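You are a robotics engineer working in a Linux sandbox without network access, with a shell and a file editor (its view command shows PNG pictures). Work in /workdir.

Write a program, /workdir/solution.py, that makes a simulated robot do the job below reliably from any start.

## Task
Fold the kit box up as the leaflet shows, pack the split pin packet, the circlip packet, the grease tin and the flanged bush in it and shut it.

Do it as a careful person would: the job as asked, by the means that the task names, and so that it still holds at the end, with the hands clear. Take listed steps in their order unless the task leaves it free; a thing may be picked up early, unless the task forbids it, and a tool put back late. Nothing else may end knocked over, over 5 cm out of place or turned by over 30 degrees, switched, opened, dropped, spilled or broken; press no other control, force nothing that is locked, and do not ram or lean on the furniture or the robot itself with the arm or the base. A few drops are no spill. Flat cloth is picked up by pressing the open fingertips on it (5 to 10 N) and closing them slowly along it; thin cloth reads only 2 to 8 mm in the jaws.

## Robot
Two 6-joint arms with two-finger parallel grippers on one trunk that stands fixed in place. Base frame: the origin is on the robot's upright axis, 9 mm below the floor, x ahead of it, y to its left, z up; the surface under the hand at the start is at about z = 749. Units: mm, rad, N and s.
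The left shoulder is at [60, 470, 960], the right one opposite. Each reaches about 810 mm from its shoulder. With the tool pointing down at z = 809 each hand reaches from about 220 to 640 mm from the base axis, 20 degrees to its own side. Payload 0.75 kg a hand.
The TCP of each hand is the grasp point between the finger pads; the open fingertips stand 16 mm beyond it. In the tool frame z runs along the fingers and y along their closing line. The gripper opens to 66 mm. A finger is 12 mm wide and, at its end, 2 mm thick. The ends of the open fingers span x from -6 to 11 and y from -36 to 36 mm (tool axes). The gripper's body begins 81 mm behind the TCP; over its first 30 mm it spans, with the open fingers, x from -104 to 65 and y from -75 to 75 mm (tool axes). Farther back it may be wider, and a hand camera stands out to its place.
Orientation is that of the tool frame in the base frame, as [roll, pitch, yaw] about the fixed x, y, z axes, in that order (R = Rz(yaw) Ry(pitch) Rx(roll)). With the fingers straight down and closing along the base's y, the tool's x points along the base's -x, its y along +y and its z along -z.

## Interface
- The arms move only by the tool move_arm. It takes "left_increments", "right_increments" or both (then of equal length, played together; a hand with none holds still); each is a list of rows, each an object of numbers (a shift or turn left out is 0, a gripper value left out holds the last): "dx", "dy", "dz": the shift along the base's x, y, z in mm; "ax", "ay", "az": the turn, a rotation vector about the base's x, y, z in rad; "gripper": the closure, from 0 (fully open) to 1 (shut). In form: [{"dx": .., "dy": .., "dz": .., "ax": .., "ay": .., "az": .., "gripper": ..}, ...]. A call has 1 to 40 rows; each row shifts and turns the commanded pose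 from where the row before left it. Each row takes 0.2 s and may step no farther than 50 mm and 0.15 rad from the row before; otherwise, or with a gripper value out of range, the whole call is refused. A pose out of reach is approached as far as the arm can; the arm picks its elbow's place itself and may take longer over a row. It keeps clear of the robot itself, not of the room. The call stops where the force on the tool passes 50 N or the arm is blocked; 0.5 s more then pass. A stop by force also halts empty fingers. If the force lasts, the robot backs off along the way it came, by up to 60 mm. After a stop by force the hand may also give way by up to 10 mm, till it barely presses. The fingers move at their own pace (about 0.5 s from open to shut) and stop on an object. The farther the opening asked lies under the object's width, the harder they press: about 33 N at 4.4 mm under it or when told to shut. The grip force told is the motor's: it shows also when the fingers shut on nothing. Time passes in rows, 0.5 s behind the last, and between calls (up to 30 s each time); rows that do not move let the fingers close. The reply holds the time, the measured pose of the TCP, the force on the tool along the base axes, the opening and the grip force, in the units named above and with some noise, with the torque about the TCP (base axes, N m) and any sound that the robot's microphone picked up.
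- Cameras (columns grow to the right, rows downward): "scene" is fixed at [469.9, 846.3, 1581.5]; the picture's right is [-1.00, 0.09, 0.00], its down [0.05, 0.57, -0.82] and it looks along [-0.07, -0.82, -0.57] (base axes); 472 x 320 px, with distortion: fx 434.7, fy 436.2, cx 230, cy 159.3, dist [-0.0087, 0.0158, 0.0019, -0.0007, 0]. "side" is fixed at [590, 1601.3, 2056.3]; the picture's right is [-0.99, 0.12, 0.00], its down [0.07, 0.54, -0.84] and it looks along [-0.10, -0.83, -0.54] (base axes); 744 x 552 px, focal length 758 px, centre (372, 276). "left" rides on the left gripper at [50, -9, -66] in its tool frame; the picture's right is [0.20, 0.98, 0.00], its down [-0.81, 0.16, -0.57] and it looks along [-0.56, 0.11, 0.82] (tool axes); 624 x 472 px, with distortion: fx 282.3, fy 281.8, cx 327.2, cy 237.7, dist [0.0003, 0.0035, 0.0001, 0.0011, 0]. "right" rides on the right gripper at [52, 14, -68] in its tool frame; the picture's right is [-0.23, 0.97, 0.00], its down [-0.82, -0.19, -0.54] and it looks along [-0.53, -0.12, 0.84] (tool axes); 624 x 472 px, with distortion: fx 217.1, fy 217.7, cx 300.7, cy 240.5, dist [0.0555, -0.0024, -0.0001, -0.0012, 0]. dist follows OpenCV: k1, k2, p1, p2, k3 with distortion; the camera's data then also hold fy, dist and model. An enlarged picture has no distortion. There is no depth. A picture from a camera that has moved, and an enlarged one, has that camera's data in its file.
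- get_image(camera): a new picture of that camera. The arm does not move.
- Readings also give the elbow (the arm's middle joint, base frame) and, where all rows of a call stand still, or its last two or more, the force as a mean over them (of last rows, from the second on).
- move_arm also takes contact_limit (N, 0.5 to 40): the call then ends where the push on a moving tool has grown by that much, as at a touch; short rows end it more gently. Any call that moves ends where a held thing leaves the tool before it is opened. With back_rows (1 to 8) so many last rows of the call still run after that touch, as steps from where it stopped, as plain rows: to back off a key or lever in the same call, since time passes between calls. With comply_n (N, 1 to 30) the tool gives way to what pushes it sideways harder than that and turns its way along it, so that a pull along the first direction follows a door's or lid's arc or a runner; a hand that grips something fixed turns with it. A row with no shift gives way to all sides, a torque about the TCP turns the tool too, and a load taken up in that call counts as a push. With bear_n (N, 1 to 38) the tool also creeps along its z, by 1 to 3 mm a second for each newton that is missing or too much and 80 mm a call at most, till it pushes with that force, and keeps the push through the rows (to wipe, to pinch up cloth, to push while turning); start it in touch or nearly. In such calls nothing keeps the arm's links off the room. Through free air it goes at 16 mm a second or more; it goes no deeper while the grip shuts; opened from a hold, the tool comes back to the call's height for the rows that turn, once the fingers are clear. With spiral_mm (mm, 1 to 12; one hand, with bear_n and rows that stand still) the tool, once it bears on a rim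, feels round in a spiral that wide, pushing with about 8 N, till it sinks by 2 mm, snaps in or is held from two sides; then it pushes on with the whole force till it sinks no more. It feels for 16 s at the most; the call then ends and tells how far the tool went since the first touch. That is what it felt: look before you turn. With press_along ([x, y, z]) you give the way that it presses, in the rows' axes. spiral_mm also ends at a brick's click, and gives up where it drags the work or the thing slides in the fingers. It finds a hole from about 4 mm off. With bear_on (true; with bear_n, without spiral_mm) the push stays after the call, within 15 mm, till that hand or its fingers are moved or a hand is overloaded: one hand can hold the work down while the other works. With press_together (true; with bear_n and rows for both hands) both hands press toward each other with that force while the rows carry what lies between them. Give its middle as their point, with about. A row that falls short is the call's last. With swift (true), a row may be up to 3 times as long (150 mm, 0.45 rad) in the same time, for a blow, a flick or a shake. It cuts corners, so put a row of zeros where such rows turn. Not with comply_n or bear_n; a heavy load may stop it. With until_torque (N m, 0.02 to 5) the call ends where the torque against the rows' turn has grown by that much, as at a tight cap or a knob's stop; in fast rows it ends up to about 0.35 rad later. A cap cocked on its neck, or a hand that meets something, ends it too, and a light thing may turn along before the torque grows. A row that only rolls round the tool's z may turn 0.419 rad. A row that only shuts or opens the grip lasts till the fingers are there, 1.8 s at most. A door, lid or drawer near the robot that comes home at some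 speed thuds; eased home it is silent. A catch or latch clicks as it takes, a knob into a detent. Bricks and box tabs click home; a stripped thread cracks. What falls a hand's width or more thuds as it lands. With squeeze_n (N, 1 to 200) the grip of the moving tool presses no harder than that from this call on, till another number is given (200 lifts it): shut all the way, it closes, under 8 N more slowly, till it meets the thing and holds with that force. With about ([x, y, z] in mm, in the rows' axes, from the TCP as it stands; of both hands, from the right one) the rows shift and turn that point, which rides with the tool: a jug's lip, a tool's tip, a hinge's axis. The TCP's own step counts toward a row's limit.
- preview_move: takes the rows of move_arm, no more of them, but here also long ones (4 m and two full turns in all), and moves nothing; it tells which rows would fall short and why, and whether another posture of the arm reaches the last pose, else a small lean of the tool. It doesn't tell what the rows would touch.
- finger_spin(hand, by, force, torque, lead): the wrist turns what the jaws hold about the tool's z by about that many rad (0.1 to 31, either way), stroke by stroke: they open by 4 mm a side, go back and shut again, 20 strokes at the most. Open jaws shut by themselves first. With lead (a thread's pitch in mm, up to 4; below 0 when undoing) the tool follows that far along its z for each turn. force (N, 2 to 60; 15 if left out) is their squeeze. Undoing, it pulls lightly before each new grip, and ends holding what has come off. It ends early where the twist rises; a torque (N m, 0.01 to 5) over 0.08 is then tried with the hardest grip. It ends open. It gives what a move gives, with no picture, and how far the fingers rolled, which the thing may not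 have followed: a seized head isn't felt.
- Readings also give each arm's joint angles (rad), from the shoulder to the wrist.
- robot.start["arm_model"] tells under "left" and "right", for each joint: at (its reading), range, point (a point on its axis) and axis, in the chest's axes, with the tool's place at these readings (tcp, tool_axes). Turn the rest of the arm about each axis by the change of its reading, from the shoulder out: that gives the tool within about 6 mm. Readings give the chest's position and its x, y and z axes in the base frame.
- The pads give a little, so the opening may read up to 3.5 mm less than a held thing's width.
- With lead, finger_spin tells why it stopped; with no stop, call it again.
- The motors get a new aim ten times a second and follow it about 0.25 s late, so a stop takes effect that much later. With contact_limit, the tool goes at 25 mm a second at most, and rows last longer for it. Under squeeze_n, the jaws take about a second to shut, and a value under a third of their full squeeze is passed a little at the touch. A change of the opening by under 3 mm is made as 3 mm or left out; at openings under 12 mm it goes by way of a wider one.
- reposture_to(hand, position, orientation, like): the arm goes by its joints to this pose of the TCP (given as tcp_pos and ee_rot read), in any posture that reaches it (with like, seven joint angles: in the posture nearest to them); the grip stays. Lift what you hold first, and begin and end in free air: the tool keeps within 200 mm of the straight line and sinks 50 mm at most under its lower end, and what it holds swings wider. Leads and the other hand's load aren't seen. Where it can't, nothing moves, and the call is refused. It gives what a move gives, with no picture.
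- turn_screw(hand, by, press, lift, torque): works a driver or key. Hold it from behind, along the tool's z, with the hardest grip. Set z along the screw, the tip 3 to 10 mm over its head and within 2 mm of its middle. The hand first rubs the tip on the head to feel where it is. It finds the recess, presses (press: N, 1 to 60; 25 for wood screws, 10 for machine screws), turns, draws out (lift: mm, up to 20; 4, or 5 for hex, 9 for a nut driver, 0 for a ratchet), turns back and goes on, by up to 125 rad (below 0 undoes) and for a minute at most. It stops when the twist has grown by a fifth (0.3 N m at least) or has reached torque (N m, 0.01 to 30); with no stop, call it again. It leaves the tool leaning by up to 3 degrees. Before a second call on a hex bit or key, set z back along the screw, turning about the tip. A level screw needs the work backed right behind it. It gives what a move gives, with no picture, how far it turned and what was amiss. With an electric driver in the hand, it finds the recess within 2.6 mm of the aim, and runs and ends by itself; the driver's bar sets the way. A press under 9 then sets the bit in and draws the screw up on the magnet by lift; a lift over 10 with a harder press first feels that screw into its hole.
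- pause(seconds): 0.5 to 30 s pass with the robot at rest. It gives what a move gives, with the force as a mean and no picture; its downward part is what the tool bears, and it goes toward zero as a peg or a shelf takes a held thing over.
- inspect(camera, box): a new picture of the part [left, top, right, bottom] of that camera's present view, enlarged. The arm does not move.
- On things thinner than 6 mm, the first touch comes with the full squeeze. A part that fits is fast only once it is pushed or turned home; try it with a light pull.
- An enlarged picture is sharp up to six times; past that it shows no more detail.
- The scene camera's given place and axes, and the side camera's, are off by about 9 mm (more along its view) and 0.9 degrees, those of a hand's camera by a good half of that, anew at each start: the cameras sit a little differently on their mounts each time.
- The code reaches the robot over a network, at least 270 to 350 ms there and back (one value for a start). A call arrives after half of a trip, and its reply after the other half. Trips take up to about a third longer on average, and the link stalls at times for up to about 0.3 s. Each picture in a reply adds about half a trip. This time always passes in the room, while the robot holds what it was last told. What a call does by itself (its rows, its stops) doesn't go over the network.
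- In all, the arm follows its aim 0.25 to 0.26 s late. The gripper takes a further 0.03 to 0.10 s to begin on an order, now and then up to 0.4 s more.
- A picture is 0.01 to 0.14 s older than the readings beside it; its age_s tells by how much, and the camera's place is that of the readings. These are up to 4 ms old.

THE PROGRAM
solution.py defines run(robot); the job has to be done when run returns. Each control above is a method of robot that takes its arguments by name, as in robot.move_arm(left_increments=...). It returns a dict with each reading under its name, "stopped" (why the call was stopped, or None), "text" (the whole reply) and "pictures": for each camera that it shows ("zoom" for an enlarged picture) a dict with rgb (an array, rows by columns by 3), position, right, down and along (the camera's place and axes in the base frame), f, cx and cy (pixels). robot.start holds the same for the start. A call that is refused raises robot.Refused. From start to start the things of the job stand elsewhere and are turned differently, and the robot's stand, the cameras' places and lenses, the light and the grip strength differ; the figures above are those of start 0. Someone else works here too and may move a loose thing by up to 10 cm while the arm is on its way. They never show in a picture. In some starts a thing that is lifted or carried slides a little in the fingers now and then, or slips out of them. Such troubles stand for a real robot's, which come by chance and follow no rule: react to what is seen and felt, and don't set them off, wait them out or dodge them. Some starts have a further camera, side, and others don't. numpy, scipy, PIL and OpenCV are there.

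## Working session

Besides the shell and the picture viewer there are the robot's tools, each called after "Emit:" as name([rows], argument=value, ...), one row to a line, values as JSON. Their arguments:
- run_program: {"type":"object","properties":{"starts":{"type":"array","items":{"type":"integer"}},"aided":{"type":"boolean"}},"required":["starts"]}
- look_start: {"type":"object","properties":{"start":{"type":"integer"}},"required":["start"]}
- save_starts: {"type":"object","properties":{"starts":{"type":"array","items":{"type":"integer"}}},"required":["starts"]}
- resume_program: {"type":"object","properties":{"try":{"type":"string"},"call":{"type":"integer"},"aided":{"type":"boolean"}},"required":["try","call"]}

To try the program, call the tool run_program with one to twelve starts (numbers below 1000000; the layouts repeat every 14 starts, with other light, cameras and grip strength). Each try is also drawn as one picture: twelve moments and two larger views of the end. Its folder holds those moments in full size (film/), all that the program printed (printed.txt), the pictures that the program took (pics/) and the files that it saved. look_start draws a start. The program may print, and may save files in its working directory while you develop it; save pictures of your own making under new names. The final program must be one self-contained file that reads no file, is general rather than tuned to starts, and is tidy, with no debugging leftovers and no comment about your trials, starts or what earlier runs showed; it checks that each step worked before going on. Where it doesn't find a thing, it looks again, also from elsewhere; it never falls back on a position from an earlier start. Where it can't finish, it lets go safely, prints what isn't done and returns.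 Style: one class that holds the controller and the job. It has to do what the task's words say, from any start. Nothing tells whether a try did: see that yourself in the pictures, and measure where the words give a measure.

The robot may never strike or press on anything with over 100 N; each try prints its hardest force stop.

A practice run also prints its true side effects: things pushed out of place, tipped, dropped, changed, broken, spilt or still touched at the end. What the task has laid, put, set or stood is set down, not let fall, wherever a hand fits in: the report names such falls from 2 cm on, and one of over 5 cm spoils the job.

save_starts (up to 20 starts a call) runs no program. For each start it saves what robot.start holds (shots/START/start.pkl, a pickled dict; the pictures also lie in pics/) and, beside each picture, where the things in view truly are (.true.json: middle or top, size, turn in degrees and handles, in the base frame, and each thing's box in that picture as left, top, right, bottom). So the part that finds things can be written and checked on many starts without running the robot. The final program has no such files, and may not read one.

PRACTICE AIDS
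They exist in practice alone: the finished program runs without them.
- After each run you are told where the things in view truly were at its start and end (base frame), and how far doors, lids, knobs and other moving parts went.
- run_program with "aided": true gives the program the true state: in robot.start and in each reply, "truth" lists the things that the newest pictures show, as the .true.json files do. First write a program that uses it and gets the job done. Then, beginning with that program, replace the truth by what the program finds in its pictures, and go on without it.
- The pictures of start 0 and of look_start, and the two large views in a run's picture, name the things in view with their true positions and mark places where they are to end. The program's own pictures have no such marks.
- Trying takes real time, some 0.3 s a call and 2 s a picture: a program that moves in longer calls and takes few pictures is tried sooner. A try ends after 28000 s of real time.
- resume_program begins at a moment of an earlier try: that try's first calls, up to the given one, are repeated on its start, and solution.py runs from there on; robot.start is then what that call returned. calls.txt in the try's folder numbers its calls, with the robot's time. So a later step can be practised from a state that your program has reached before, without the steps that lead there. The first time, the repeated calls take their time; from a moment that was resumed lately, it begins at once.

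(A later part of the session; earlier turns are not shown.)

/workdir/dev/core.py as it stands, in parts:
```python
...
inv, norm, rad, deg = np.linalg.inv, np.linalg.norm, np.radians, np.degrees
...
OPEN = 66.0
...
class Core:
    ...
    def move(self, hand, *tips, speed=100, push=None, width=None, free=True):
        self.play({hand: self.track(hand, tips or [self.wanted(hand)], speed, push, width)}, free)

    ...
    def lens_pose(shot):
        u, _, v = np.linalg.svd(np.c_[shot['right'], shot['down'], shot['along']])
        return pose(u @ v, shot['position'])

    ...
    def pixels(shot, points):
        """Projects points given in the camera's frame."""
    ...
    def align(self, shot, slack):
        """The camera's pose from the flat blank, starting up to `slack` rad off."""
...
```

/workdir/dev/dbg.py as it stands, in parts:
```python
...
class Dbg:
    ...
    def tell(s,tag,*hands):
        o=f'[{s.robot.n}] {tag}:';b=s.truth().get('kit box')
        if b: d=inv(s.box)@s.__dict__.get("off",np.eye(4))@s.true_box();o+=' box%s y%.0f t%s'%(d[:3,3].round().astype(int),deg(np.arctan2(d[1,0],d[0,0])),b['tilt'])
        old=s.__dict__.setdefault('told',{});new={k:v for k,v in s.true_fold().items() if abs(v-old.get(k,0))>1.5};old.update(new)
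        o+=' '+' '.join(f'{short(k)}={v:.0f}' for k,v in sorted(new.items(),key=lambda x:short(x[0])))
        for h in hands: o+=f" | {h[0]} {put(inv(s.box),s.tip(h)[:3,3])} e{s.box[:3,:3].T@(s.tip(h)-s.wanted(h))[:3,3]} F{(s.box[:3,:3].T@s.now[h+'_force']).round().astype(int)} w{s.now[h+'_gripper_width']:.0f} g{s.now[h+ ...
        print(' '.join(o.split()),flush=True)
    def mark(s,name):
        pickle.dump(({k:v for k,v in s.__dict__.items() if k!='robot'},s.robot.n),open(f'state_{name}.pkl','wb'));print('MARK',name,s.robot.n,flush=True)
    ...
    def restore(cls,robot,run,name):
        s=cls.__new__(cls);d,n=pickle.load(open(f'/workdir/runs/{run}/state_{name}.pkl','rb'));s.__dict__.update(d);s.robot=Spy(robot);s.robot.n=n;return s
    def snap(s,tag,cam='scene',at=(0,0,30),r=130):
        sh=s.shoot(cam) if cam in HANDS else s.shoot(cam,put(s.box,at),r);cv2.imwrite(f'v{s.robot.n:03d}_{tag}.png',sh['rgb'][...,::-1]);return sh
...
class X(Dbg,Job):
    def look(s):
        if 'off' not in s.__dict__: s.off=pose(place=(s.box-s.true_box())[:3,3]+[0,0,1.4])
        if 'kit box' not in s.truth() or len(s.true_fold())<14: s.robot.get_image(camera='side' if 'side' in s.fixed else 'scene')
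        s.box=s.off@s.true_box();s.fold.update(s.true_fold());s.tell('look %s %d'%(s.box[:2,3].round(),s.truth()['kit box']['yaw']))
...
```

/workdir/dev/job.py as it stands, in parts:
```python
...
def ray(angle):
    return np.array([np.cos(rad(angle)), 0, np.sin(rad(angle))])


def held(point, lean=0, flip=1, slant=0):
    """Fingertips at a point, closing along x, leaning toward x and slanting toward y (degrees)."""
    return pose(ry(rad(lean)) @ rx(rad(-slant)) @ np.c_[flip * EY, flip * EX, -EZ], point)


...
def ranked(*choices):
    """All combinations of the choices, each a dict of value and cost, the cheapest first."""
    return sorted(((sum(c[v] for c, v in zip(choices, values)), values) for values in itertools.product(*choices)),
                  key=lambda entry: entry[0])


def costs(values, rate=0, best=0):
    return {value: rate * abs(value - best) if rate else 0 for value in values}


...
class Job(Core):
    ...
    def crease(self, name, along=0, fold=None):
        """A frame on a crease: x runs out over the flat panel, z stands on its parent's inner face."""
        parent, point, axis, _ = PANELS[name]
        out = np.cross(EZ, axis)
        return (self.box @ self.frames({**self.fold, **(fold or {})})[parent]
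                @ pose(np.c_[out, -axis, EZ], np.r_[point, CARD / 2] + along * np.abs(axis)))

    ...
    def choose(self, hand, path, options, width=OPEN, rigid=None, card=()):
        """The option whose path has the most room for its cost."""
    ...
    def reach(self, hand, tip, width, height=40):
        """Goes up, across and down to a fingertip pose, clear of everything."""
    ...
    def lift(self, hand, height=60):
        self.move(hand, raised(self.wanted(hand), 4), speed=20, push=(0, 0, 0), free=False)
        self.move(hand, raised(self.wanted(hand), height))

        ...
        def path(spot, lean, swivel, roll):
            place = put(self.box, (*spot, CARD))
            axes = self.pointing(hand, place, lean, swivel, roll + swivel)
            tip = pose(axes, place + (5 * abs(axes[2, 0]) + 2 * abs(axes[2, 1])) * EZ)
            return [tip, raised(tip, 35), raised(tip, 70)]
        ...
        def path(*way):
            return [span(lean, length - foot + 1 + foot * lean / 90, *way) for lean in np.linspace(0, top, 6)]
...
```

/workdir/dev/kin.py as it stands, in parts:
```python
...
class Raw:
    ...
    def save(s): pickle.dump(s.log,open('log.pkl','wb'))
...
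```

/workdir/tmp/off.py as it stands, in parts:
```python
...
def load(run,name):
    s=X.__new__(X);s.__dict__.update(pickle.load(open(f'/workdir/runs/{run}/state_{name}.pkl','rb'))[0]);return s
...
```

```bash
cd /workdir && cat dev/job.py; cat dev/dbg.py; cat v.sh; cat tmp/mont.py; cat tmp/off.py
```

```text
from core import *

RIGHT, LEFT = 'right', 'left'
LENGTH = {'side': 49.2, 'wing': 40.8, 'flap': 40.1, 'inner': 47.1}
FRONT = ('front', 'top', 'inner')


def ray(angle):
    return np.array([np.cos(rad(angle)), 0, np.sin(rad(angle))])


def held(point, lean=0, flip=1, slant=0):
    """Fingertips at a point, closing along x, leaning toward x and slanting toward y (degrees)."""
    return pose(ry(rad(lean)) @ rx(rad(-slant)) @ np.c_[flip * EY, flip * EX, -EZ], point)


def raised(tip, height):
    return pose(place=(0, 0, height)) @ tip


def backed(tip, way):
    return tip @ pose(place=(0, 0, -way))


def ranked(*choices):
    """All combinations of the choices, each a dict of value and cost, the cheapest first."""
    return sorted(((sum(c[v] for c, v in zip(choices, values)), values) for values in itertools.product(*choices)),
                  key=lambda entry: entry[0])


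def costs(values, rate=0, best=0):
    return {value: rate * abs(value - best) if rate else 0 for value in values}


FLIPS = costs((1, -1))


class Job(Core):
    things = np.zeros((0, 3))

    def crease(self, name, along=0, fold=None):
        """A frame on a crease: x runs out over the flat panel, z stands on its parent's inner face."""
        parent, point, axis, _ = PANELS[name]
        out = np.cross(EZ, axis)
        return (self.box @ self.frames({**self.fold, **(fold or {})})[parent]
                @ pose(np.c_[out, -axis, EZ], np.r_[point, CARD / 2] + along * np.abs(axis)))

    def pointing(self, hand, place, lean, swivel, roll):
        """The tool's axes when it leans toward its own shoulder, or `swivel` degrees off that way."""
        heading = np.arctan2(*(self.shoulder[hand] - place)[1::-1]) + rad(swivel)
        return rz(heading) @ ry(rad(lean)) @ rz(rad(roll - swivel)) @ rx(np.pi)

    # ------------------------------------------------------------------ room

    def arm_cloud(self, hand, q=None, width=None):
        _, points, tool = self.chain(hand, (self.goal[hand] if q is None else q) + self.zero[hand])
        finger = FINGER + (self.width[hand] if width is None else width) / 2 * EY
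        return np.concatenate([put(tool, np.r_[SHELL, finger, finger * [1, -1, 1]]),
                               *(spot + BALL for spot in np.linspace(points[2], points[3], 8))])

    def card_cloud(self, without=(), fold=None):
        frames = self.frames({**self.fold, **(fold or {})})
        cloud = np.concatenate([
            put(frames[name], lattice([*zip(np.min(panel[3], 0), np.max(panel[3], 0)), (1.5, 1.5)], 12))
            for name, panel in PANELS.items() if name not in without])
        return put(self.box, cloud[cloud[:, 2] > 9])

    def room(self, hand, q, width, rigid, card):
        """What an arm's posture has to spare, in about mm, and what limits it."""
        _, points, tool = self.chain(hand, q + self.zero[hand])
        finger = FINGER + width / 2 * EY
        shell = put(tool, np.r_[SHELL, finger, finger * [1, -1, 1]])
        height = shell[:, 2] - self.box[2, 3]
        rooms = dict(limits=60 * np.minimum(q - LOW, HIGH - q).min() - 2, wrist=60 * (q[4] - .15),
                     platform=np.maximum(shell[:, 0] - 185, shell[:, 2] - 845).min(),
                     bench=min(2 * (height[:len(SHELL)].min() - 3), 10 * (height.min() + 4)))
        for name, cloud, margin in (('thing', rigid, 8), ('card', card, -3)):
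            if len(cloud) and min(rooms.values()) > 0:
                local = (cloud - tool[:3, 3]) @ tool[:3, :3]
                outside = np.maximum(BLOCKS[:, None, :, 0] - local, local - BLOCKS[:, None, :, 1])
                local[:, 1] = np.abs(local[:, 1]) - width / 2
                way = unit(points[3] - points[2])
                along = np.clip((cloud - points[2]) @ way, 0, FOREARM)
                rooms[name] = min((norm(np.maximum(outside, 0), axis=2) + np.minimum(outside.max(2), 0)).min(),
                                  (local @ FINGER_FACES[:, :3].T + FINGER_FACES[:, 3]).max(1).min(),
                                  norm(cloud - points[2] - along[:, None] * way, axis=1).min() - 34) - margin
        return min((value, name) for name, value in rooms.items())

    def postures(self, hand, tips, q=None):
        for tip in tips:
            q = self.joints_for(hand, tip, q)
            yield q

    def choose(self, hand, path, options, width=OPEN, rigid=None, card=()):
        """The option whose path has the most room for its cost."""
        rigid = np.r_[self.things, self.arm_cloud(OTHER[hand]) if rigid is None else rigid]
        best, found = -np.inf, None
        why = {}
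        for cost, option in options:
            least = (18, '')
            if least[0] - cost <= best:
                break
            for q in self.postures(hand, path(*option)):
                least = min(least, self.room(hand, q, width, rigid, card))
                if least[0] <= max(best + cost, 0):
                    why[least[1]] = why.get(least[1], 0) + 1
                    break
            else:
                best, found, note = least[0] - cost, option, least
        if found is None:
            raise RuntimeError(f'the {hand} hand has no room {why}')
        print('  choose', hand[0], found, note[1], round(note[0]))
        return found

    def reach(self, hand, tip, width, height=40):
        """Goes up, across and down to a fingertip pose, clear of everything."""
        rigid, card = np.r_[self.things, self.arm_cloud(OTHER[hand])], self.card_cloud()
        here, last = self.wanted(hand), self.joints_for(hand, tip, None)
        routes = []
        for level, detour in itertools.product((70, 100, 140, 190, 250), (0, .5, 1)):
            level += self.box[2, 3]
            up, over = raised(here, max(level - here[2, 3], 0)), raised(tip, max(level - tip[2, 3], height))
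            a, b = self.joints_for(hand, up, self.goal[hand]), self.joints_for(hand, over, last)
            shares = np.linspace(0, 1, 13)[:, None]
            across = a + shares * (b - a) + 4 * detour * shares * (1 - shares) * (self.parked(hand) - (a + b) / 2)
            least = min(self.room(hand, q, OPEN, np.r_[rigid, card], ())[0] for q in across)
            routes.append((min(least, 12) - 4 * detour - level / 60, least,
                           [up] + [self.tip_at(hand, q) for q in across[1:]]))
        _, least, tips = max(routes, key=lambda route: route[0])
        if least < -5:
            raise RuntimeError(f'the {hand} hand has no free way')
        self.move(hand, *tips, speed=170, push=(0, 0, 0), width=(self.width[hand], width))
        self.move(hand, tip, speed=70)
        self.settle(hand)

    def parked(self, hand):
        return np.array([.3 * HANDS[hand] - .25 * (hand == 'left'), -.2, 1.85, 0, 1.45, 0])

    def away(self, hand):
        self.reach(hand, self.tip_at(hand, self.parked(hand)), self.width[hand], 0)

    def lift(self, hand, height=60):
        self.move(hand, raised(self.wanted(hand), 4), speed=20, push=(0, 0, 0), free=False)
        self.move(hand, raised(self.wanted(hand), height))

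    def swept(self, hand, tips, width):
        return np.concatenate([self.arm_cloud(hand, q, width) for q in self.postures(hand, tips)])

    def stand(self, hand, spots, width, rigid=None, card=None):
        """Where the fingertips can stand on the flat card; open, they stand level."""
        def path(spot, lean, swivel, roll):
            place = put(self.box, (*spot, CARD))
            axes = self.pointing(hand, place, lean, swivel, roll + swivel)
            tip = pose(axes, place + (5 * abs(axes[2, 0]) + 2 * abs(axes[2, 1])) * EZ)
            return [tip, raised(tip, 35), raised(tip, 70)]
        options = ranked(spots, costs((0, 15, 25, 35, 45), .1), costs(range(-90, 91, 30), .02),
                         costs((0, 180) if width else (-135, -90, -45, 0, 45, 90, 135), .01))
        return path(*self.choose(hand, path, options, width, rigid, self.card_cloud() if card is None else card))[0]

    def press(self, hand, tip, width, force=14):
        self.reach(hand, raised(tip, 6), width)
        self.move(hand, tip, speed=15, push=(0, 0, -force))

    def shift(self, target):
        spots = {(x, y): norm((x, y - 40)) / 20 for x in (-40, 0, 40) for y in (0, 40, 95, 150)}
        tip = self.stand(RIGHT, spots, OPEN)
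        end = target @ inv(self.box) @ tip
        self.press(RIGHT, tip, OPEN)
        way = unit(end[:3, 3] - tip[:3, 3])
        self.move(RIGHT, push=4 * way - 14 * EZ)
        self.move(RIGHT, end, speed=30)
        self.tell('dragged', RIGHT)
        self.move(RIGHT, pose(place=(self.tip(RIGHT) - end)[:3, 3] * [1, 1, 0]) @ end, speed=30, push=-14 * EZ)
        self.lift(RIGHT)
        self.look()

    # ------------------------------------------------------------------ flat panels

    def prise(self, name, length, alongs, foot=None, top=38):
        """Raises a flat panel by its edge: one finger stands on its parent, the other draws the edge in."""
        foot = length - 59 if foot is None else foot

        def span(lean, width, flip, along, slant):
            low = CARD / 2 + 5 * abs(np.sin(rad(slant))) * np.cos(rad(lean)) + 2 * np.sin(rad(max(lean, 0)))
            return self.crease(name, along) @ held(np.array([foot, 0, low]) + width / 2 * ray(lean), -lean, flip, slant)

        def path(*way):
            return [span(lean, length - foot + 1 + foot * lean / 90, *way) for lean in np.linspace(0, top, 6)]
        way = self.choose(RIGHT, path, ranked(FLIPS, alongs, costs(range(-20, 21, 10), .2)), card=self.card_cloud([name]))
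        width = length - foot + 5
        down = span(-130 / width, width, *way)
        self.squeeze = 11
        self.reach(RIGHT, raised(down, 5), width + 1)
        self.move(RIGHT, down, speed=10, push=(0, 0, -20))
        self.move(RIGHT, width=length)
        self.tell('caught', RIGHT)
        tips = path(*way)
        for self.squeeze, part in ((11, tips[1:2]), (7, tips[2:])):
            self.move(RIGHT, *part, speed=20, push=-28 * EZ - 4 * self.crease(name)[:3, 0])
            self.tell('prised', RIGHT)
        self.move(RIGHT, span(top, width, *way), speed=20, width=width + 2, push=(0, 0, -3))
        self.move(RIGHT, *[span(lean, width, *way) for lean in np.linspace(top, 20, 4)[1:]], speed=30)
        self.move(RIGHT, raised(self.wanted(RIGHT), 8), speed=20, push=(0, 0, 0))
        self.move(RIGHT, raised(span(0, width, *way), 50))
        self.look()

    def bend(self, name, length, final, alongs):
        """Takes a half raised panel by its faces and turns it about its crease."""
        angle = self.fold[name]
        depth = min(17, length * np.sin(rad(angle)) - 3)

        def closing(now, flip, along, slant, lean):
            skew = rad(90 - now - lean)
            width = depth * np.tan(skew) + CARD / np.cos(skew)
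            point = length * ray(now) - depth * ray(90 - lean) - (width / 2 - 1) * ray(-lean)
            return self.crease(name, along) @ held(point, lean, flip, slant), width

        def turning(now, flip, along, slant):
            return self.crease(name, along) @ held((length - depth) * ray(now), 90 - now, flip, slant)

        def path(*way):
            return [closing(angle, *way)[0]] + [turning(now, *way[:3]) for now in np.linspace(90 - way[3], final, 7)]
        way = self.choose(RIGHT, path, ranked(FLIPS, alongs, costs(range(-30, 31, 10), .2), costs((10, 5, 0), .2, 10)), 20)
        tips, widths = zip(*[closing(now, *way) for now in np.linspace(angle, 90 - way[3], 6)])
        self.squeeze = 30
        self.reach(RIGHT, tips[0], min(widths[0] + 20, OPEN))
        self.move(RIGHT, width=0, free=False)
        self.move(RIGHT, *tips[:2], speed=8, free=False)
        self.move(RIGHT, *tips[2:], speed=15, free=False)
        self.tell('pinched', RIGHT)
        self.move(RIGHT, *path(*way)[2:], speed=20, free=False)
        self.tell('bent', RIGHT)
        return way[:3], length - depth

    def let_back(self, name, way, radius, start):
        flip, along, slant = way
        self.move(RIGHT, *[self.crease(name, along) @ held(radius * ray(now), 90 - now, flip, slant)
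                           for now in np.linspace(start, 80, 5)[1:]], speed=25, free=False)
        self.move(RIGHT, width=30, free=False)
        self.move(RIGHT, backed(self.wanted(RIGHT), 45))
        self.look()

    def fold_side(self, side):
        name, alongs = ('side', side), costs((-45, -20, 0, 20, 45), .05)
        self.prise(name, 49.2, alongs)
        way, radius = self.bend(name, 49.2, 138, alongs)
        self.robot.pause(seconds=8)
        self.let_back(name, way, radius, 138)

    # ------------------------------------------------------------------ one hand holds, one pushes

    def pressing(self, hand):
        return self.push[hand][2] < -5

    def clear(self, hand):
        if self.pressing(hand):
            self.lift(hand)
        if np.abs(self.goal[hand] - self.parked(hand)).max() > .05:
            self.away(hand)

    def team_up(self, hand, path, options, width, spots, moving, folds, stance=0):
        """Chooses a way for one hand, and sets the other on the card where it is out of that way."""
        holder, card = OTHER[hand], self.card_cloud(moving)
        sweep = np.concatenate([self.card_cloud(fold=fold) for fold in folds])
        if self.pressing(holder) and self.room(holder, self.goal[holder], stance, (), sweep)[0] > 0:
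            try:
                return self.choose(hand, path, options, width, None, card)
            except RuntimeError as error:
                print('  ', error)
        for _ in range(3):
            way = self.choose(hand, path, options, width, self.things, card)
            try:
                stand = self.stand(holder, spots, stance, self.swept(hand, path(*way), width), sweep)
            except RuntimeError as error:
                print('  ', error)
                options = [option for option in options if option[1] != way]
                continue
            self.clear(hand)
            if self.pressing(holder):
                self.lift(holder)
            self.press(holder, stand, stance, 30 if stance else 14)
            return way
        raise RuntimeError('the hands have no room')

    def fold_ear(self, name):
        side, start = ('side', name[1]), self.fold[name]
        folds = [{name: angle, side: np.interp(angle, (0, 90), (self.fold[side], 84))}
                 for angle in np.linspace(start, 138, 9)]

        def path(flip, radius):
            tips = [self.crease(name, 4 * name[1], fold) @ pose(ry(-rad(fold[name]))) for fold in folds]
            up = np.sign(tips[0][2, 1])
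            tips = [tip @ pose(np.c_[flip * up * EX, flip * EZ, -up * EY], radius * EX) for tip in tips]
            return [raised(tips[0], 50)] + tips + [raised(tips[5], 50)]
        corner = self.crease(name)[:3, 3]
        spots = {(x, y): max(0, 220 - norm(put(self.box, (x, y, 0)) - corner)) / 40
                 for x in (-80, -40, 0, 40, 80) for y in (-160, -100, -40, 30)}
        tips = path(*self.team_up(RIGHT, path, ranked(FLIPS, costs((40, 32), .2, 40)), 20, spots, [name, side], folds[::2]))[1:-1]
        self.squeeze = 30
        self.reach(RIGHT, tips[0], 40)
        self.move(RIGHT, width=0, free=False)
        self.tell('ear', RIGHT)
        self.move(RIGHT, *tips[1:], speed=35, free=False)
        self.tell('ear', RIGHT)
        self.robot.pause(seconds=4)
        self.move(RIGHT, *tips[-2:4:-1], speed=35, free=False)
        self.move(RIGHT, width=30, free=False)
        self.move(RIGHT, raised(self.wanted(RIGHT), 50))
        self.look()

    def shove(self, points, stages, spots, stance):
        """The left hand's lower fingertip follows points over the front crease; the right hand holds."""
        def path(flip, along, lean, slant):
            return [self.crease('front', along) @ held(point - OPEN / 2 * ray(-lean), lean, flip, slant)
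                    for point in [points[0] + 50 * EZ, *points]]
        options = ranked({1: 0}, costs((-80, -60), .1, -80), costs(range(30, 56, 5), .2, 45), costs(range(-40, 41, 10), .1))
        folds = [dict(zip(FRONT, stage)) for stage in stages]
        tips = path(*self.team_up(LEFT, path, options, OPEN, spots, FRONT, folds, stance))[1:]
        self.reach(LEFT, tips[0], OPEN)
        return tips

    def crease_top(self):
        hinge = 49.2 * EX
        points = [hinge + point for point in ((68, 0, 4), (45, 0, 4), (29, 0, 6), 29 * ray(34), 30 * ray(56), 32 * ray(78))]
        tips = self.shove(points, [(0, 50, 20), (0, 90, 20)], {(x, y): abs(x) / 20 for x in (0, 15) for y in (-88, -94)}, 32)
        self.move(LEFT, *tips[1:3], speed=30, free=False)
        self.tell('under', LEFT)
        self.move(LEFT, *tips[3:], speed=20, push=[6 * self.crease('front')[:3, :3] @ ray(a) for a in (124, 146, 168)])
        self.tell('top', LEFT)
        self.snap('t', at=(0, -80, 30))
        self.move(LEFT, tips[-2], pose(place=-15 * self.box[:3, 1]) @ tips[-3], speed=30, push=(0, 0, 0), free=False)
        self.lift(RIGHT)
        self.look()

    def push_front(self):
        start = np.array([self.fold[name] for name in FRONT])
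        stages = np.array([start, start + (6, 17, 5)] + [(front, top, 1.5 * start[2] + 6) for front, top in (
            (20, 58), (38, 60), (56, 61), (72, 62), (88, 64), (90, 78))])
        points = [49.2 * ray(a) + 7 * ray(b) + np.interp(a, (0, 86), (20, 26)) * ray(c) - 2 * ray(c + 90)
                  for a, b, c in stages.cumsum(1)]
        spots = {(x, y): abs(x + 20) / 40 + y / 5 for x in (-50, -20, 20, 50) for y in (10, 25, 40)}
        tips = self.shove([points[0] + 40 * EX] + points, stages[::2], spots, OPEN)
        pushes = [force * self.crease('front')[:3, :3] @ ray(stage[0] + 135) for force, stage in zip((0, 2, *[3.5] * 6), stages)]
        self.move(LEFT, *tips[1:4], speed=25, push=pushes[:3])
        self.tell('front', LEFT)
        self.move(LEFT, *tips[4:], speed=30, push=pushes[3:])
        self.tell('front', LEFT)

    def hook(self):
        self.lift(RIGHT)
        self.look()
        width = 36
        outside = (49.2 * ray(self.fold['front']))[0] + 7

        def path(flip, along, slant, twist):
            return [self.crease('front', along) @ pose(rz(rad(twist))) @ held(middle, -11, flip, slant)
                    for middle in ((outside - width / 2, 0, 62), (outside - width / 2, 0, 40), (3 - width / 2, 0, 13), (-1, 0, 11))]
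        options = ranked(FLIPS, costs((0, 20, 40, 60), .05), costs((-20, -10, 0, 10, 20), .2), costs((0, 8, -8), .3))
        tips = path(*self.choose(RIGHT, path, options, width))
        self.squeeze = 200
        self.reach(RIGHT, raised(tips[0], 10), width)
        self.move(RIGHT, *tips[:3], speed=15, push=[(0, 0, -8), (0, 0, -8), (0, 0, -3)])
        self.tell('hook', RIGHT)
        self.move(LEFT, backed(raised(self.wanted(LEFT), 15), 50), push=(0, 0, 0))
        self.mark('hooked')
        self.move(RIGHT, tips[3], speed=25, width=0, push=(0, 0, -1))
        self.tell('hook', RIGHT)
        self.snap('h')
        self.move(RIGHT, push=(0, 0, -25))
        self.tell('hook', RIGHT)
        self.mark('squeezed')
        self.move(RIGHT, push=(0, 0, 0), free=False)
        self.tell('hook', RIGHT)
        self.move(RIGHT, width=26, free=False)
        self.snap('h')
        self.tell('hook', RIGHT)
"""Development helpers: state snapshots for resume_program, truth printing."""
import pickle,numpy as np,cv2,os,glob
from core import *
np.set_printoptions(suppress=True,linewidth=200,precision=1)
NAMES={'front wall':'front','wall top':'top','inner wall':'inner','back wall':'back','lid':'lid','lid flap':'flap'}
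for w,s in HANDS.items():
    NAMES.update({w+' side':('side',s),w+' front ear':('front ear',s),w+' back ear':('back ear',s),w+' lid wing':('wing',s)})
def short(k): return k if isinstance(k,str) else 'LR'[k[1]>0]+''.join(w[0] for w in k[0].split())
class Spy:
    def __init__(s,robot): s.r=robot;s.start=robot.start;s.Refused=robot.Refused;s.n=0;s.last=robot.start;s.trace=[]
    def __getattr__(s,name):
        def f(**k):
            s.n+=1;s.last=getattr(s.r,name)(**k)
            s.trace.append((s.n,name,{a:b for a,b in s.last.items() if a!='pictures'}))
            for a in s.last['text'].splitlines():
                if any(w in a.lower() for w in('sound','hear','micro','click','thud')): print('  SOUND',s.n,a[:200])
            return s.last
        return f
class Dbg:
    def truth(s): return {t['name']:t for t in s.robot.last.get('truth',[])}
    def true_fold(s): return {NAMES[n[8:]]:t['now'] for n,t in s.truth().items() if n[8:] in NAMES}
    def true_box(s):
        b=s.truth().get('kit box');return None if b is None else pose(rz(rad(b['yaw'])),np.array(b['centre'])-[0,0,1.5])
    def tell(s,tag,*hands):
        o=f'[{s.robot.n}] {tag}:';b=s.truth().get('kit box')
        if b: d=inv(s.box)@s.__dict__.get("off",np.eye(4))@s.true_box();o+=' box%s y%.0f t%s'%(d[:3,3].round().astype(int),deg(np.arctan2(d[1,0],d[0,0])),b['tilt'])
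        old=s.__dict__.setdefault('told',{});new={k:v for k,v in s.true_fold().items() if abs(v-old.get(k,0))>1.5};old.update(new)
        o+=' '+' '.join(f'{short(k)}={v:.0f}' for k,v in sorted(new.items(),key=lambda x:short(x[0])))
        for h in hands: o+=f" | {h[0]} {put(inv(s.box),s.tip(h)[:3,3])} e{s.box[:3,:3].T@(s.tip(h)-s.wanted(h))[:3,3]} F{(s.box[:3,:3].T@s.now[h+'_force']).round().astype(int)} w{s.now[h+'_gripper_width']:.0f} g{s.now[h+'_grasp_force']:.0f}"
        print(' '.join(o.split()),flush=True)
    def mark(s,name):
        pickle.dump(({k:v for k,v in s.__dict__.items() if k!='robot'},s.robot.n),open(f'state_{name}.pkl','wb'));print('MARK',name,s.robot.n,flush=True)
    @classmethod
    def restore(cls,robot,run,name):
        s=cls.__new__(cls);d,n=pickle.load(open(f'/workdir/runs/{run}/state_{name}.pkl','rb'));s.__dict__.update(d);s.robot=Spy(robot);s.robot.n=n;return s
    def snap(s,tag,cam='scene',at=(0,0,30),r=130):
        sh=s.shoot(cam) if cam in HANDS else s.shoot(cam,put(s.box,at),r);cv2.imwrite(f'v{s.robot.n:03d}_{tag}.png',sh['rgb'][...,::-1]);return sh
    def at(s,p,z=(0,0,-1),y=(1,0,0)):
        z=unit(z);x=unit(np.cross(y,z));return s.box@pose(np.c_[x,np.cross(z,x),z],p)
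    def to(s,h,T,width=None):
        q=s.joints_for(h,T,None);print('  q',h,np.round(q,2).tolist());s.swing(h,q,width)
    def play(s,tracks,free=True):
        super().play(tracks,free)
        with open('lag.pkl','ab') as f:
            for h in tracks:
                q=s.joints(h);ax,pt,T=s.chain(h,q);J=np.cross(ax,(T@TIP)[:3,3]-pt)*1e-3
                pickle.dump(dict(n=s.robot.n,h=h,q=q,e=q-s.solve(h,s.aim[h],q)-s.lag_terms(h,q,0*q)@s.lag[h],d=s.drift[h].copy(),t=J@s.now[h+'_force'],p=s.push[h]),f)
    def upright(s,h,p,bend=.6):
        P=put(s.box,p);d=s.box[:3,:3].T@unit((s.shoulder[h]-P)*[1,1,0])
        for a in range(0,80,3):
            z=lean(a,d)
            if s.joints_for(h,s.at(p,z,np.cross(d,EZ)),None)[2]>bend: return z,np.cross(d,EZ)
def guarded(f):
    def run(robot):
        try: f(robot)
        except Exception as e:
            import traceback;print('ERROR',repr(e),[(x.name,x.lineno) for x in traceback.extract_tb(e.__traceback__)][1:])
    return run
def lean(a,d=(1,0,0)): return -np.cos(rad(a))*EZ-np.sin(rad(a))*unit(d)
from job import *
class X(Dbg,Job):
    def look(s):
        if 'off' not in s.__dict__: s.off=pose(place=(s.box-s.true_box())[:3,3]+[0,0,1.4])
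        if 'kit box' not in s.truth() or len(s.true_fold())<14: s.robot.get_image(camera='side' if 'side' in s.fixed else 'scene')
        s.box=s.off@s.true_box();s.fold.update(s.true_fold());s.tell('look %s %d'%(s.box[:2,3].round(),s.truth()['kit box']['yaw']))
R,L='right','left'
#!/bin/bash
# montage of the newest run's v*.png (or given dir / glob): v.sh [n] [scale] [dir] [glob]
d=${3:-$(ls -d runs/* | sort | tail -1)}
python3 tmp/mont.py tmp/m.png ${1:-3} ${2:-1} $d/${4:-v*.png}
import sys
from PIL import Image, ImageDraw
def mont(fs,out,n=3,s=1.0,label=True):
    ims=[Image.open(f).convert('RGB') for f in fs]
    ims=[im.resize((int(im.size[0]*s),int(im.size[1]*s)),Image.LANCZOS) for im in ims]
    w=max(i.size[0] for i in ims);h=max(i.size[1] for i in ims)
    W=Image.new('RGB',(w*n,h*((len(ims)+n-1)//n)))
    for i,im in enumerate(ims):
        W.paste(im,((i%n)*w,(i//n)*h))
        if label: ImageDraw.Draw(W).text(((i%n)*w+3,(i//n)*h+3),fs[i].replace('runs/','').replace('pics/','')[-40:],fill=(255,255,0))
    W.save(out)
if __name__=='__main__':
    mont(sys.argv[4:],sys.argv[1],int(sys.argv[2]),float(sys.argv[3]))
import sys;sys.path[:0]=['/workdir/dev']
from dbg import *
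def load(run,name):
    s=X.__new__(X);s.__dict__.update(pickle.load(open(f'/workdir/runs/{run}/state_{name}.pkl','rb'))[0]);return s
np.set_printoptions(precision=2)
```

```bash
cd /workdir && ls runs/062_start2 runs/061_start2 && cat runs/061_start2/printed.txt | tail -30; cat runs/062_start2/printed.txt | tail; python3 tmp/mont.py tmp/m.png 2 1 runs/061_start2/v*.png runs/062_start2/v*.png
```

```text
runs/061_start2:
calls.txt
film
film.png
lag.pkl
pics
printed.txt
solution.py
state_hooked.pkl
state_rolled.pkl
state_squeezed.pkl
v267_h.png
v271_h.png

runs/062_start2:
calls.txt
film
film.png
lag.pkl
pics
printed.txt
solution.py
state_shut.pkl
v277_a.png
v283_d.png
[260] look [ 401. -181.] -136: box[0 0 0] y-0 t0
  choose r (-1, 60, 20, 8) wrist 11
[264] hook: box[-1 -1 0] y1 t0 Lfe=90 Ls=90 Rfe=90 Rs=90 front=90 inner=54 top=98 | r [ 59. -57.9 15.2] e[ 1.1 -1.2 0.7] F[ 1 -1 7] w36 g2
MARK hooked 265
[266] hook: box[-8 0 0] y5 t0 inner=110 top=70 | r [ 56.9 -62.9 14.4] e[-2.9 7.6 1.9] F[ 0 2 11] w11 g32
[268] hook: box[-8 0 0] y5 t0 | r [ 57. -62.6 14.6] e[-2.9 7.9 2.1] F[-1 1 29] w10 g32
MARK squeezed 268
[269] hook: box[-8 -2 0] y5 t0 | r [ 57.3 -63.1 14.4] e[-2.6 7.4 1.9] F[ 2 1 10] w10 g32
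[271] hook: box[-6 -2 0] y6 t0 Rs=88 | r [ 58.9 -70. 12.4] e[-0.9 0.5 -0.1] F[ 0 -1 0] w26 g1
MARK rolled 271
[276] look [ 403. -175.] -130: box[0 0 0] y0 t0 inner=108
[278] a: box[ 2 -5 0] y-1 t0 Ls=88 front=88 inner=90 | r [ 60. -66.4 11.6] e[0. 0.1 1.1] F[-4 1 -1] w26 g1
[279] b: box[2 1 1] y0 t0 front=90 inner=110 | r [ 60.3 -66.8 11.9] e[ 0.3 -0.3 1.4] F[-2 0 0] w8 g33
MARK shut 279
[280] c: box[2 1 0] y0 t0 | r [ 61.4 -66.4 11.8] e[1.4 0.1 1.3] F[-7 1 16] w8 g32
[283] d: box[ 3 -10 0] y-2 t0 front=86 inner=76 top=66 | r [ 61.3 -66.3 11.8] e[1.3 0.2 1.3] F[-1 0 0] w40 g0
```

View /workdir/tmp/m.png

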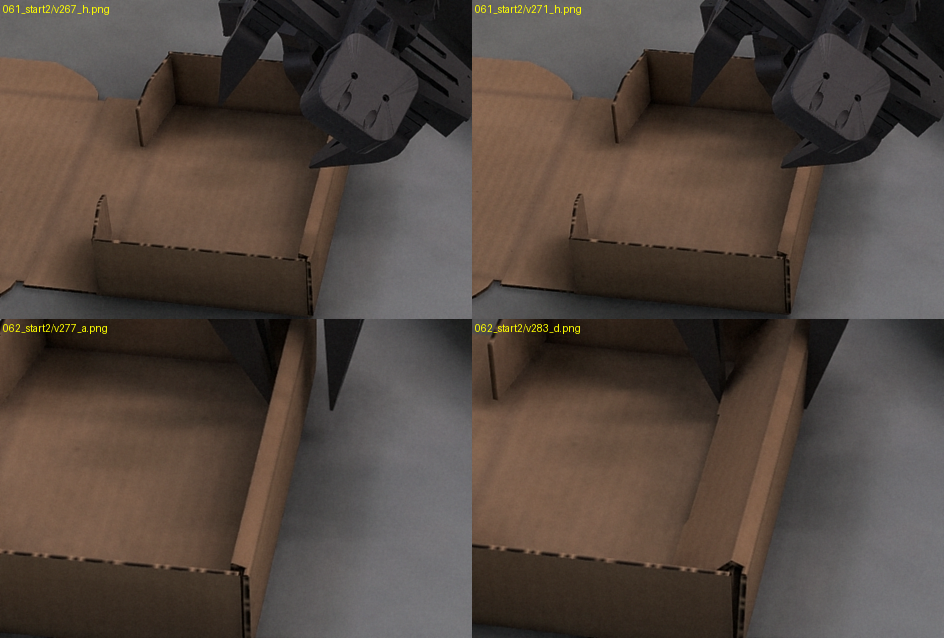

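```bash
cd /workdir && python3 -c "
import json
d=json.load(open('shots/2/pics/000_scene.true.json'))
d=d if isinstance(d,list) else d.get('things',d)
for t in d: print(json.dumps(t)[:330])
" ; ls runs | head -12; ls runs/001*/pics | head -30; ls runs/007*/pics | head -40
```

```text
{"name": "kit box", "centre": [290.0, -85.0, 749.0], "size": [203.0, 143.0, 3.0], "yaw": -145.0, "tilt": 0, "foot_top_z": [748.0, 751.0], "box": [204, 135, 275, 191]}
{"name": "split pin packet", "centre": [535.0, 150.0, 761.0], "size": [62.0, 37.0, 19.0], "yaw": 52.0, "tilt": 0, "foot_top_z": [752.0, 771.0], "box": [199, 243, 220, 273]}
{"name": "kit box inside", "top": [291.0, -86.0, 751.0], "size": [176.0, 106.0], "yaw": -145.0}
{"name": "circlip packet", "centre": [494.0, 91.0, 761.0], "size": [50.0, 42.0, 18.0], "yaw": -48.0, "tilt": 0, "foot_top_z": [752.0, 770.0], "box": [199, 220, 225, 243]}
{"name": "grease tin", "centre": [477.0, 223.0, 760.0], "size": [45.0, 45.0, 18.0], "yaw": 92.0, "tilt": 0, "foot_top_z": [752.0, 769.0], "box": [240, 258, 262, 281]}
{"name": "flanged bush", "centre": [405.0, 114.0, 760.0], "size": [44.0, 44.0, 18.0], "yaw": 146.0, "tilt": 0, "foot_top_z": [752.0, 769.0], "box": [239, 214, 257, 231]}
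{"name": "kit box back wall", "centre": [345.0, -164.0, 749.0], "moves": "turns", "axis": [-0.82, -0.58, 0.0], "pivot": [331.0, -143.0, 749.0], "now": -0.0, "shut_open": [90.0, 0.0], "box": [188, 131, 231, 178]}
{"name": "kit box left side", "centre": [393.0, -12.0, 749.0], "moves": "turns", "axis": [0.58, -0.82, 0.0], "pivot": [373.0, -26.0, 749.0], "now": 0.0, "shut_open": [90.0, 0.0], "box": [198, 178, 252, 204]}
{"name": "kit box left back ear", "centre": [448.0, -91.0, 749.0], "handles": [[452.0, -113.0, 749.0]], "moves": "turns", "axis": [-0.82, -0.58, 0.0], "pivot": [433.0, -68.0, 749.0], "now": 0.0, "shut_open": [90.0, 0.0], "box": [181, 173, 204, 189]}
{"name": "kit box front wall", "centre": [234.0, -6.0, 749.0], "moves": "turns", "axis": [0.82, 0.58, 0.0], "pivot": [248.0, -26.0, 749.0], "now": -0.0, "shut_open": [90.0, 0.0], "box": [253, 146, 288, 197]}
{"name": "kit box left front ear", "centre": [337.0, 67.0, 749.0], "handles": [[315.0, 80.0, 749.0]], "moves": "turns", "axis": [0.82, 0.58, 0.0], "pivot": [354.0, 44.0, 749.0], "now": -0.0, "shut_open": [90.0, 0.0], "box": [247, 192, 274, 208]}
{"name": "kit box wall top", "centre": [218.0, 17.0, 749.0], "moves": "turns", "axis": [0.82, 0.58, 0.0], "pivot": [220.0, 14.0, 749.0], "now": -0.0, "shut_open": [90.0, 0.0], "box": [272, 156, 290, 197]}
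{"name": "kit box lid", "centre": [397.0, -238.0, 749.0], "moves": "turns", "axis": [-0.82, -0.58, 0.0], "pivot": [359.0, -183.0, 749.0], "now": -0.0, "shut_open": [90.0, 0.0], "box": [147, 122, 216, 172]}
{"name": "kit box right side", "centre": [186.0, -157.0, 749.0], "moves": "turns", "axis": [-0.58, 0.82, 0.0], "pivot": [207.0, -143.0, 749.0], "now": 0.0, "shut_open": [90.0, 0.0], "box": [232, 126, 275, 146]}
{"name": "kit box right back ear", "centre": [242.0, -236.0, 749.0], "handles": [[257.0, -250.0, 749.0]], "moves": "turns", "axis": [-0.82, -0.58, 0.0], "pivot": [225.0, -214.0, 749.0], "now": 0.0, "shut_open": [90.0, 0.0], "box": [216, 124, 237, 135]}
{"name": "kit box left lid wing", "centre": [494.0, -174.0, 749.0], "handles": [[512.0, -175.0, 749.0]], "moves": "turns", "axis": [0.58, -0.82, 0.0], "pivot": [477.0, -182.0, 749.0], "now": 0.0, "shut_open": [90.0, 0.0], "box": [147, 160, 187, 177]}
002_start13
003_start13
004_start8
005_start3
005_start8
006_start8
007_start2
008_start2
009_start2
010_start2
011_start2
012_start2
000_left.json
000_left.png
000_right.json
000_right.png
000_scene.json
000_scene.png
000_side.json
000_side.png
007_right.json
007_right.png
010_right.json
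010_right.png
014_right.json
014_right.png
018_right.json
018_right.png
022_right.json
022_right.png
026_right.json
026_right.png
030_right.json
030_right.png
033_right.json
033_right.png
037_right.json
037_right.png
043_left.json
043_left.png
046_left.json
046_left.png
050_left.json
050_left.png
054_left.json
054_left.png
057_left.json
057_left.png
061_left.json
061_left.png
065_left.json
065_left.pngls: cannot access 'runs/001*/pics': No such file or directory
```

```bash
cd /workdir && cat > tmp/slot.py <<'E'
import sys;sys.path[:0]=['/workdir/dev','/workdir/tmp']
from off import *
import json
s=load('007_start2','cal')
from PIL import Image
outs=[]
for f in sorted(glob.glob('runs/007_start2/pics/0*_left.json'))[1:]+sorted(glob.glob('runs/007_start2/pics/0*zoom.json')):
    sh=json.load(open(f));sh['rgb']=np.array(Image.open(f[:-5]+'.png').convert('RGB'))
    sh['pose']=s.lens_pose(sh)
    if 'dist' in sh: sh['dist']=np.array(sh['dist'])
    im=sh['rgb'].astype('f4');sh['tan']=cv2.GaussianBlur(im[...,0]-im[...,2],(0,0),.8);sh['hue']=cv2.GaussianBlur(sh['tan']/(im.sum(2)+60),(0,0),1.5)
    sh['free']=np.ones(im.shape[:2],'f4')
    ok=s.align(sh,.14)
    X,Y=np.meshgrid(np.arange(-110,110,.2),np.arange(-50,-90,-.2))
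    P=np.stack([X,Y,0*X+3],-1)
    px=s.pixels(sh,put(inv(sh['pose'])@s.box,P)).astype('f4')
    o=cv2.remap(sh['rgb'],px[...,0],px[...,1],cv2.INTER_CUBIC)
    o=np.clip(o*1.8,0,255).astype('u1')
    for y in (-60,-64.5,-71.5): o[int((-50-y)/.2),::40]=(0,255,255)
    if ok: outs.append(o)
    print(f,ok,put(inv(s.box),sh['pose'][:3,3]))
Image.fromarray(np.concatenate(outs[:5])).save('tmp/m.png')
E
python3 tmp/slot.py
```

```text
runs/007_start2/pics/043_left.json False [ 46.81 -15.29 293.7 ]
runs/007_start2/pics/046_left.json False [  5.57 -21.12 196.82]
runs/007_start2/pics/050_left.json True [ -24.94 -134.81  215.5 ]
runs/007_start2/pics/054_left.json True [-125.29 -112.33  258.5 ]
runs/007_start2/pics/057_left.json True [ -43.96 -197.45  217.02]
runs/007_start2/pics/061_left.json False [-162.32  -27.02  162.01]
runs/007_start2/pics/065_left.json True [-137.93 -131.53  193.37]
runs/007_start2/pics/069_left.json True [-77.02 -20.54 318.4 ]
runs/007_start2/pics/072_left.json False [-166.94   11.3   191.38]
runs/007_start2/pics/075_zoom.json True [-745.76 -254.11  719.08]
runs/007_start2/pics/076_zoom.json True [ 815.34 -233.1  1090.06]
```

View /workdir/tmp/m.png

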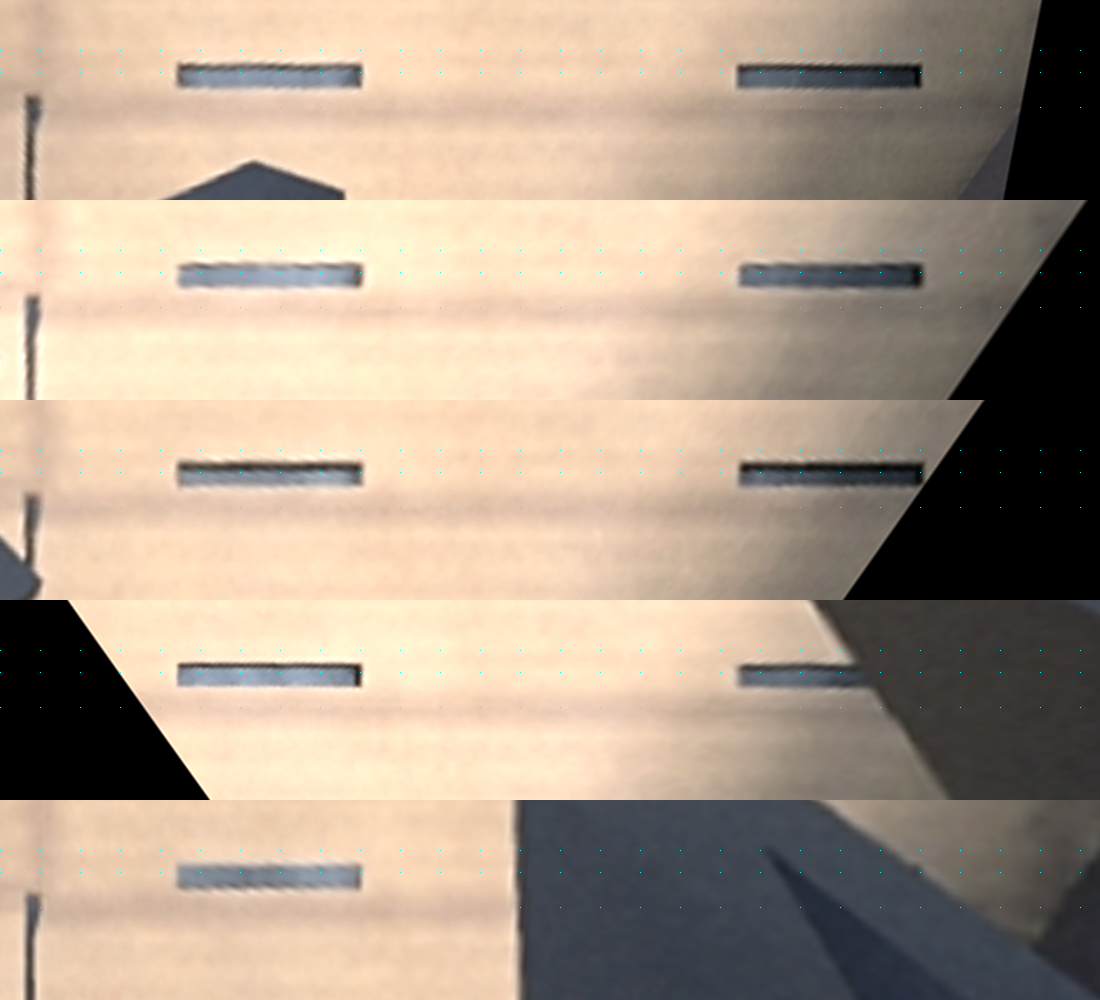

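```bash
cd /workdir
cat > solution.py <<'E'
import sys;sys.path[:0]=['/workdir/dev']
from dbg import *
@guarded
def run(robot):
    s=X.restore(robot,'062_start2','shut')
    s.look()
    s.squeeze=6
    s.move(R,width=0,free=False)
    s.tell('light',R)
    def path(flip,along,lean,slant):
        z=54-15*np.tan(rad(67-lean))
        return [s.crease('front', along) @ held(np.array(p) - OPEN / 2 * ray(-lean), lean, flip, slant) for p in ((-23,0,z+40),(-23,0,z+8),(-23,0,z-2))]
    options = ranked({1: 0}, costs((-70, -55), .1, -55), costs(range(40, 61, 5), .2, 55), costs(range(-40, 41, 10), .1))
    tips=path(*s.choose(L,path,options))
    s.reach(L,tips[1],OPEN)
    s.tell('over',L)
    s.mark('over')
    for f in (8,16,24,32):
        s.move(L,tips[2],speed=15,push=(0,0,-f))
        s.tell('p%d'%f,L,R)
    s.snap('a',at=(0,-50,10),r=110)
    s.lift(L)
    s.tell('lifted',R)
    s.squeeze=200
    s.move(R, width=40, free=False)
    s.robot.pause(seconds=5)
    s.snap('d',at=(0,-50,10),r=90);s.tell('d',R)
    s.mark('click')
E
```

```text
(no output)
```

Emit:
resume_program(try="062_start2", call=279, aided=true)

```text
start 2: the program ran to its end; ended at 666 s after 15 calls; force stops 0; side effects: none; picture: runs/063_start2/film.png
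truly, at the start (base frame, mm): kit box middle [290.0, -85.0, 749.0], turned -145.0 degrees; split pin packet middle [535.0, 150.0, 761.0], turned 52.0 degrees; kit box inside top [291.0, -86.0, 751.0], turned -145.0 degrees; circlip packet middle [494.0, 91.0, 761.0], turned -48.0 degrees; grease tin middle [477.0, 223.0, 760.0], turned 92.0 degrees; flanged bush middle [405.0, 114.0, 760.0], turned 146.0 degrees; kit box back wall middle [345.0, -164.0, 749.0], turned to -0.0 degrees (shut 90.0, open 0.0); kit box left side middle [393.0, -12.0, 749.0], turned to 0.0 degrees (shut 90.0, open 0.0); kit box left back ear middle [448.0, -91.0, 749.0], turned to 0.0 degrees (shut 90.0, open 0.0); kit box front wall middle [234.0, -6.0, 749.0], turned to -0.0 degrees (shut 90.0, open 0.0); kit box left front ear middle [337.0, 67.0, 749.0], turned to -0.0 degrees (shut 90.0, open 0.0); kit box wall top middle [218.0, 17.0, 749.0], turned to -0.0 degrees (shut 90.0, open 0.0); kit box lid middle [397.0, -238.0, 749.0], turned to -0.0 degrees (shut 90.0, open 0.0); kit box right side middle [186.0, -157.0, 749.0], turned to 0.0 degrees (shut 90.0, open 0.0); kit box right back ear middle [242.0, -236.0, 749.0], turned to 0.0 degrees (shut 90.0, open 0.0); kit box left lid wing middle [494.0, -174.0, 749.0], turned to 0.0 degrees (shut 90.0, open 0.0)
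truly, at the end (base frame, mm): kit box middle [396.0, -178.0, 749.0], turned -130.0 degrees; split pin packet middle [535.0, 150.0, 761.0], turned 52.0 degrees; kit box inside top [398.0, -179.0, 751.0], turned -130.0 degrees; circlip packet middle [494.0, 91.0, 761.0], turned -48.0 degrees; grease tin middle [477.0, 223.0, 760.0], turned 92.0 degrees; flanged bush middle [405.0, 114.0, 760.0], turned 146.0 degrees; kit box inner wall middle [347.0, -137.0, 774.0], turned to 89.3 degrees (shut 90.0, open 0.0); kit box front wall middle [341.0, -132.0, 774.0], turned to 89.4 degrees (shut 90.0, open 0.0); kit box wall top middle [344.0, -134.0, 798.0], turned to 89.9 degrees (shut 90.0, open 0.0); kit box right side middle [331.0, -256.0, 774.0], turned to 89.3 degrees (shut 90.0, open 0.0); kit box left front ear middle [390.0, -78.0, 774.0], turned to 89.6 degrees (shut 90.0, open 0.0); kit box left side middle [462.0, -100.0, 774.0], turned to 89.3 degrees (shut 90.0, open 0.0); kit box right back ear middle [405.0, -283.0, 774.0], turned to 78.6 degrees (shut 90.0, open 0.0); kit box left back ear middle [500.0, -167.0, 774.0], turned to 80.0 degrees (shut 90.0, open 0.0); kit box back wall middle [470.0, -240.0, 749.0], turned to -0.1 degrees (shut 90.0, open 0.0); kit box right lid wing middle [469.0, -389.0, 750.0], turned to 0.7 degrees (shut 90.0, open 0.0)
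truly, parts that move: kit box back wall turns from 90 (shut) to 0 (open) degrees: -0 at the start, -1.1 to 0.1 on the way, -0.1 at the end; kit box left side turns from 90 (shut) to 0 (open) degrees: 0 at the start, 0 to 90 on the way, 89.3 at the end; kit box left back ear turns from 90 (shut) to 0 (open) degrees: 0 at the start, 0 to 80.1 on the way, 80 at the end; kit box front wall turns from 90 (shut) to 0 (open) degrees: -0 at the start, -0 to 90.4 on the way, 89.4 at the end; kit box left front ear turns from 90 (shut) to 0 (open) degrees: -0 at the start, -0 to 89.6 on the way, 89.6 at the end; kit box wall top turns from 90 (shut) to 0 (open) degrees: -0 at the start, -0 to 91 on the way, 89.9 at the end; kit box lid turns from 90 (shut) to 0 (open) degrees: -0 at the start, -0.2 to 0.1 on the way, -0.2 at the end; kit box right side turns from 90 (shut) to 0 (open) degrees: 0 at the start, 0 to 89.3 on the way, 89.3 at the end
[280] look [ 403. -177.] -130: box[0 0 0] y0 t0
[281] light: box[ 0 0 -1] y0 t0 | r [ 59. -68.2 11.1] e[ 0.5 -0.4 1.6] F[-1 0 0] w9 g8
  choose l (1, -70, 45, 0)  18
[284] over: box[ 1 1 -1] y0 t0 inner=108 | l [-69.2 -24.9 81.1] e[0.8 0.2 0.3] F[ 0 2 -2] w66 g0
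MARK over 284
[285] p8: box[ 1 0 -1] y0 t0 inner=103 top=78 | l [-71.6 -27.1 70.1] e[-1.6 -2. -0.6] F[ 0 0 10] w65 g0 | r [ 59.3 -67.8 10.8] e[0.9 0. 1.3] F[-2 1 0] w9 g7
  SOUND 286 heard: click, click
[286] p16: box[ 1 0 -1] y0 t0 inner=100 top=81 | l [-71.3 -27.9 69. ] e[-1.3 -2.8 -1.8] F[ 1 1 19] w64 g0 | r [ 59.3 -67.9 10.8] e[ 0.8 -0.1 1.3] F[-1 0 -1] w9 g7
[287] p24: box[ 1 0 -1] y0 t0 inner=98 top=83 | l [-71.5 -28.3 68.7] e[-1.5 -3.1 -2.1] F[ 2 5 25] w63 g0 | r [ 59.3 -68. 10.8] e[ 0.8 -0.2 1.3] F[-3 -1 0] w9 g7
[288] p32: box[ 1 -1 2] y0 t2 inner=90 top=90 | l [-71.9 -30.1 67.1] e[-1.9 -4.9 -3.7] F[ 3 4 37] w62 g0 | r [ 59.2 -68.6 10.7] e[ 0.7 -0.8 1.2] F[-5 0 0] w10 g9
[291] lifted: box[ 0 -1 -1] y0 t0 | r [ 59.2 -69.2 10.7] e[ 0.8 -1.5 1.2] F[-1 0 1] w9 g8
[294] d: box[ 1 -2 -1] y0 t0 | r [ 59.4 -68.7 10.8] e[ 1. -0.9 1.3] F[-1 0 -2] w40 g0
MARK click 294
```

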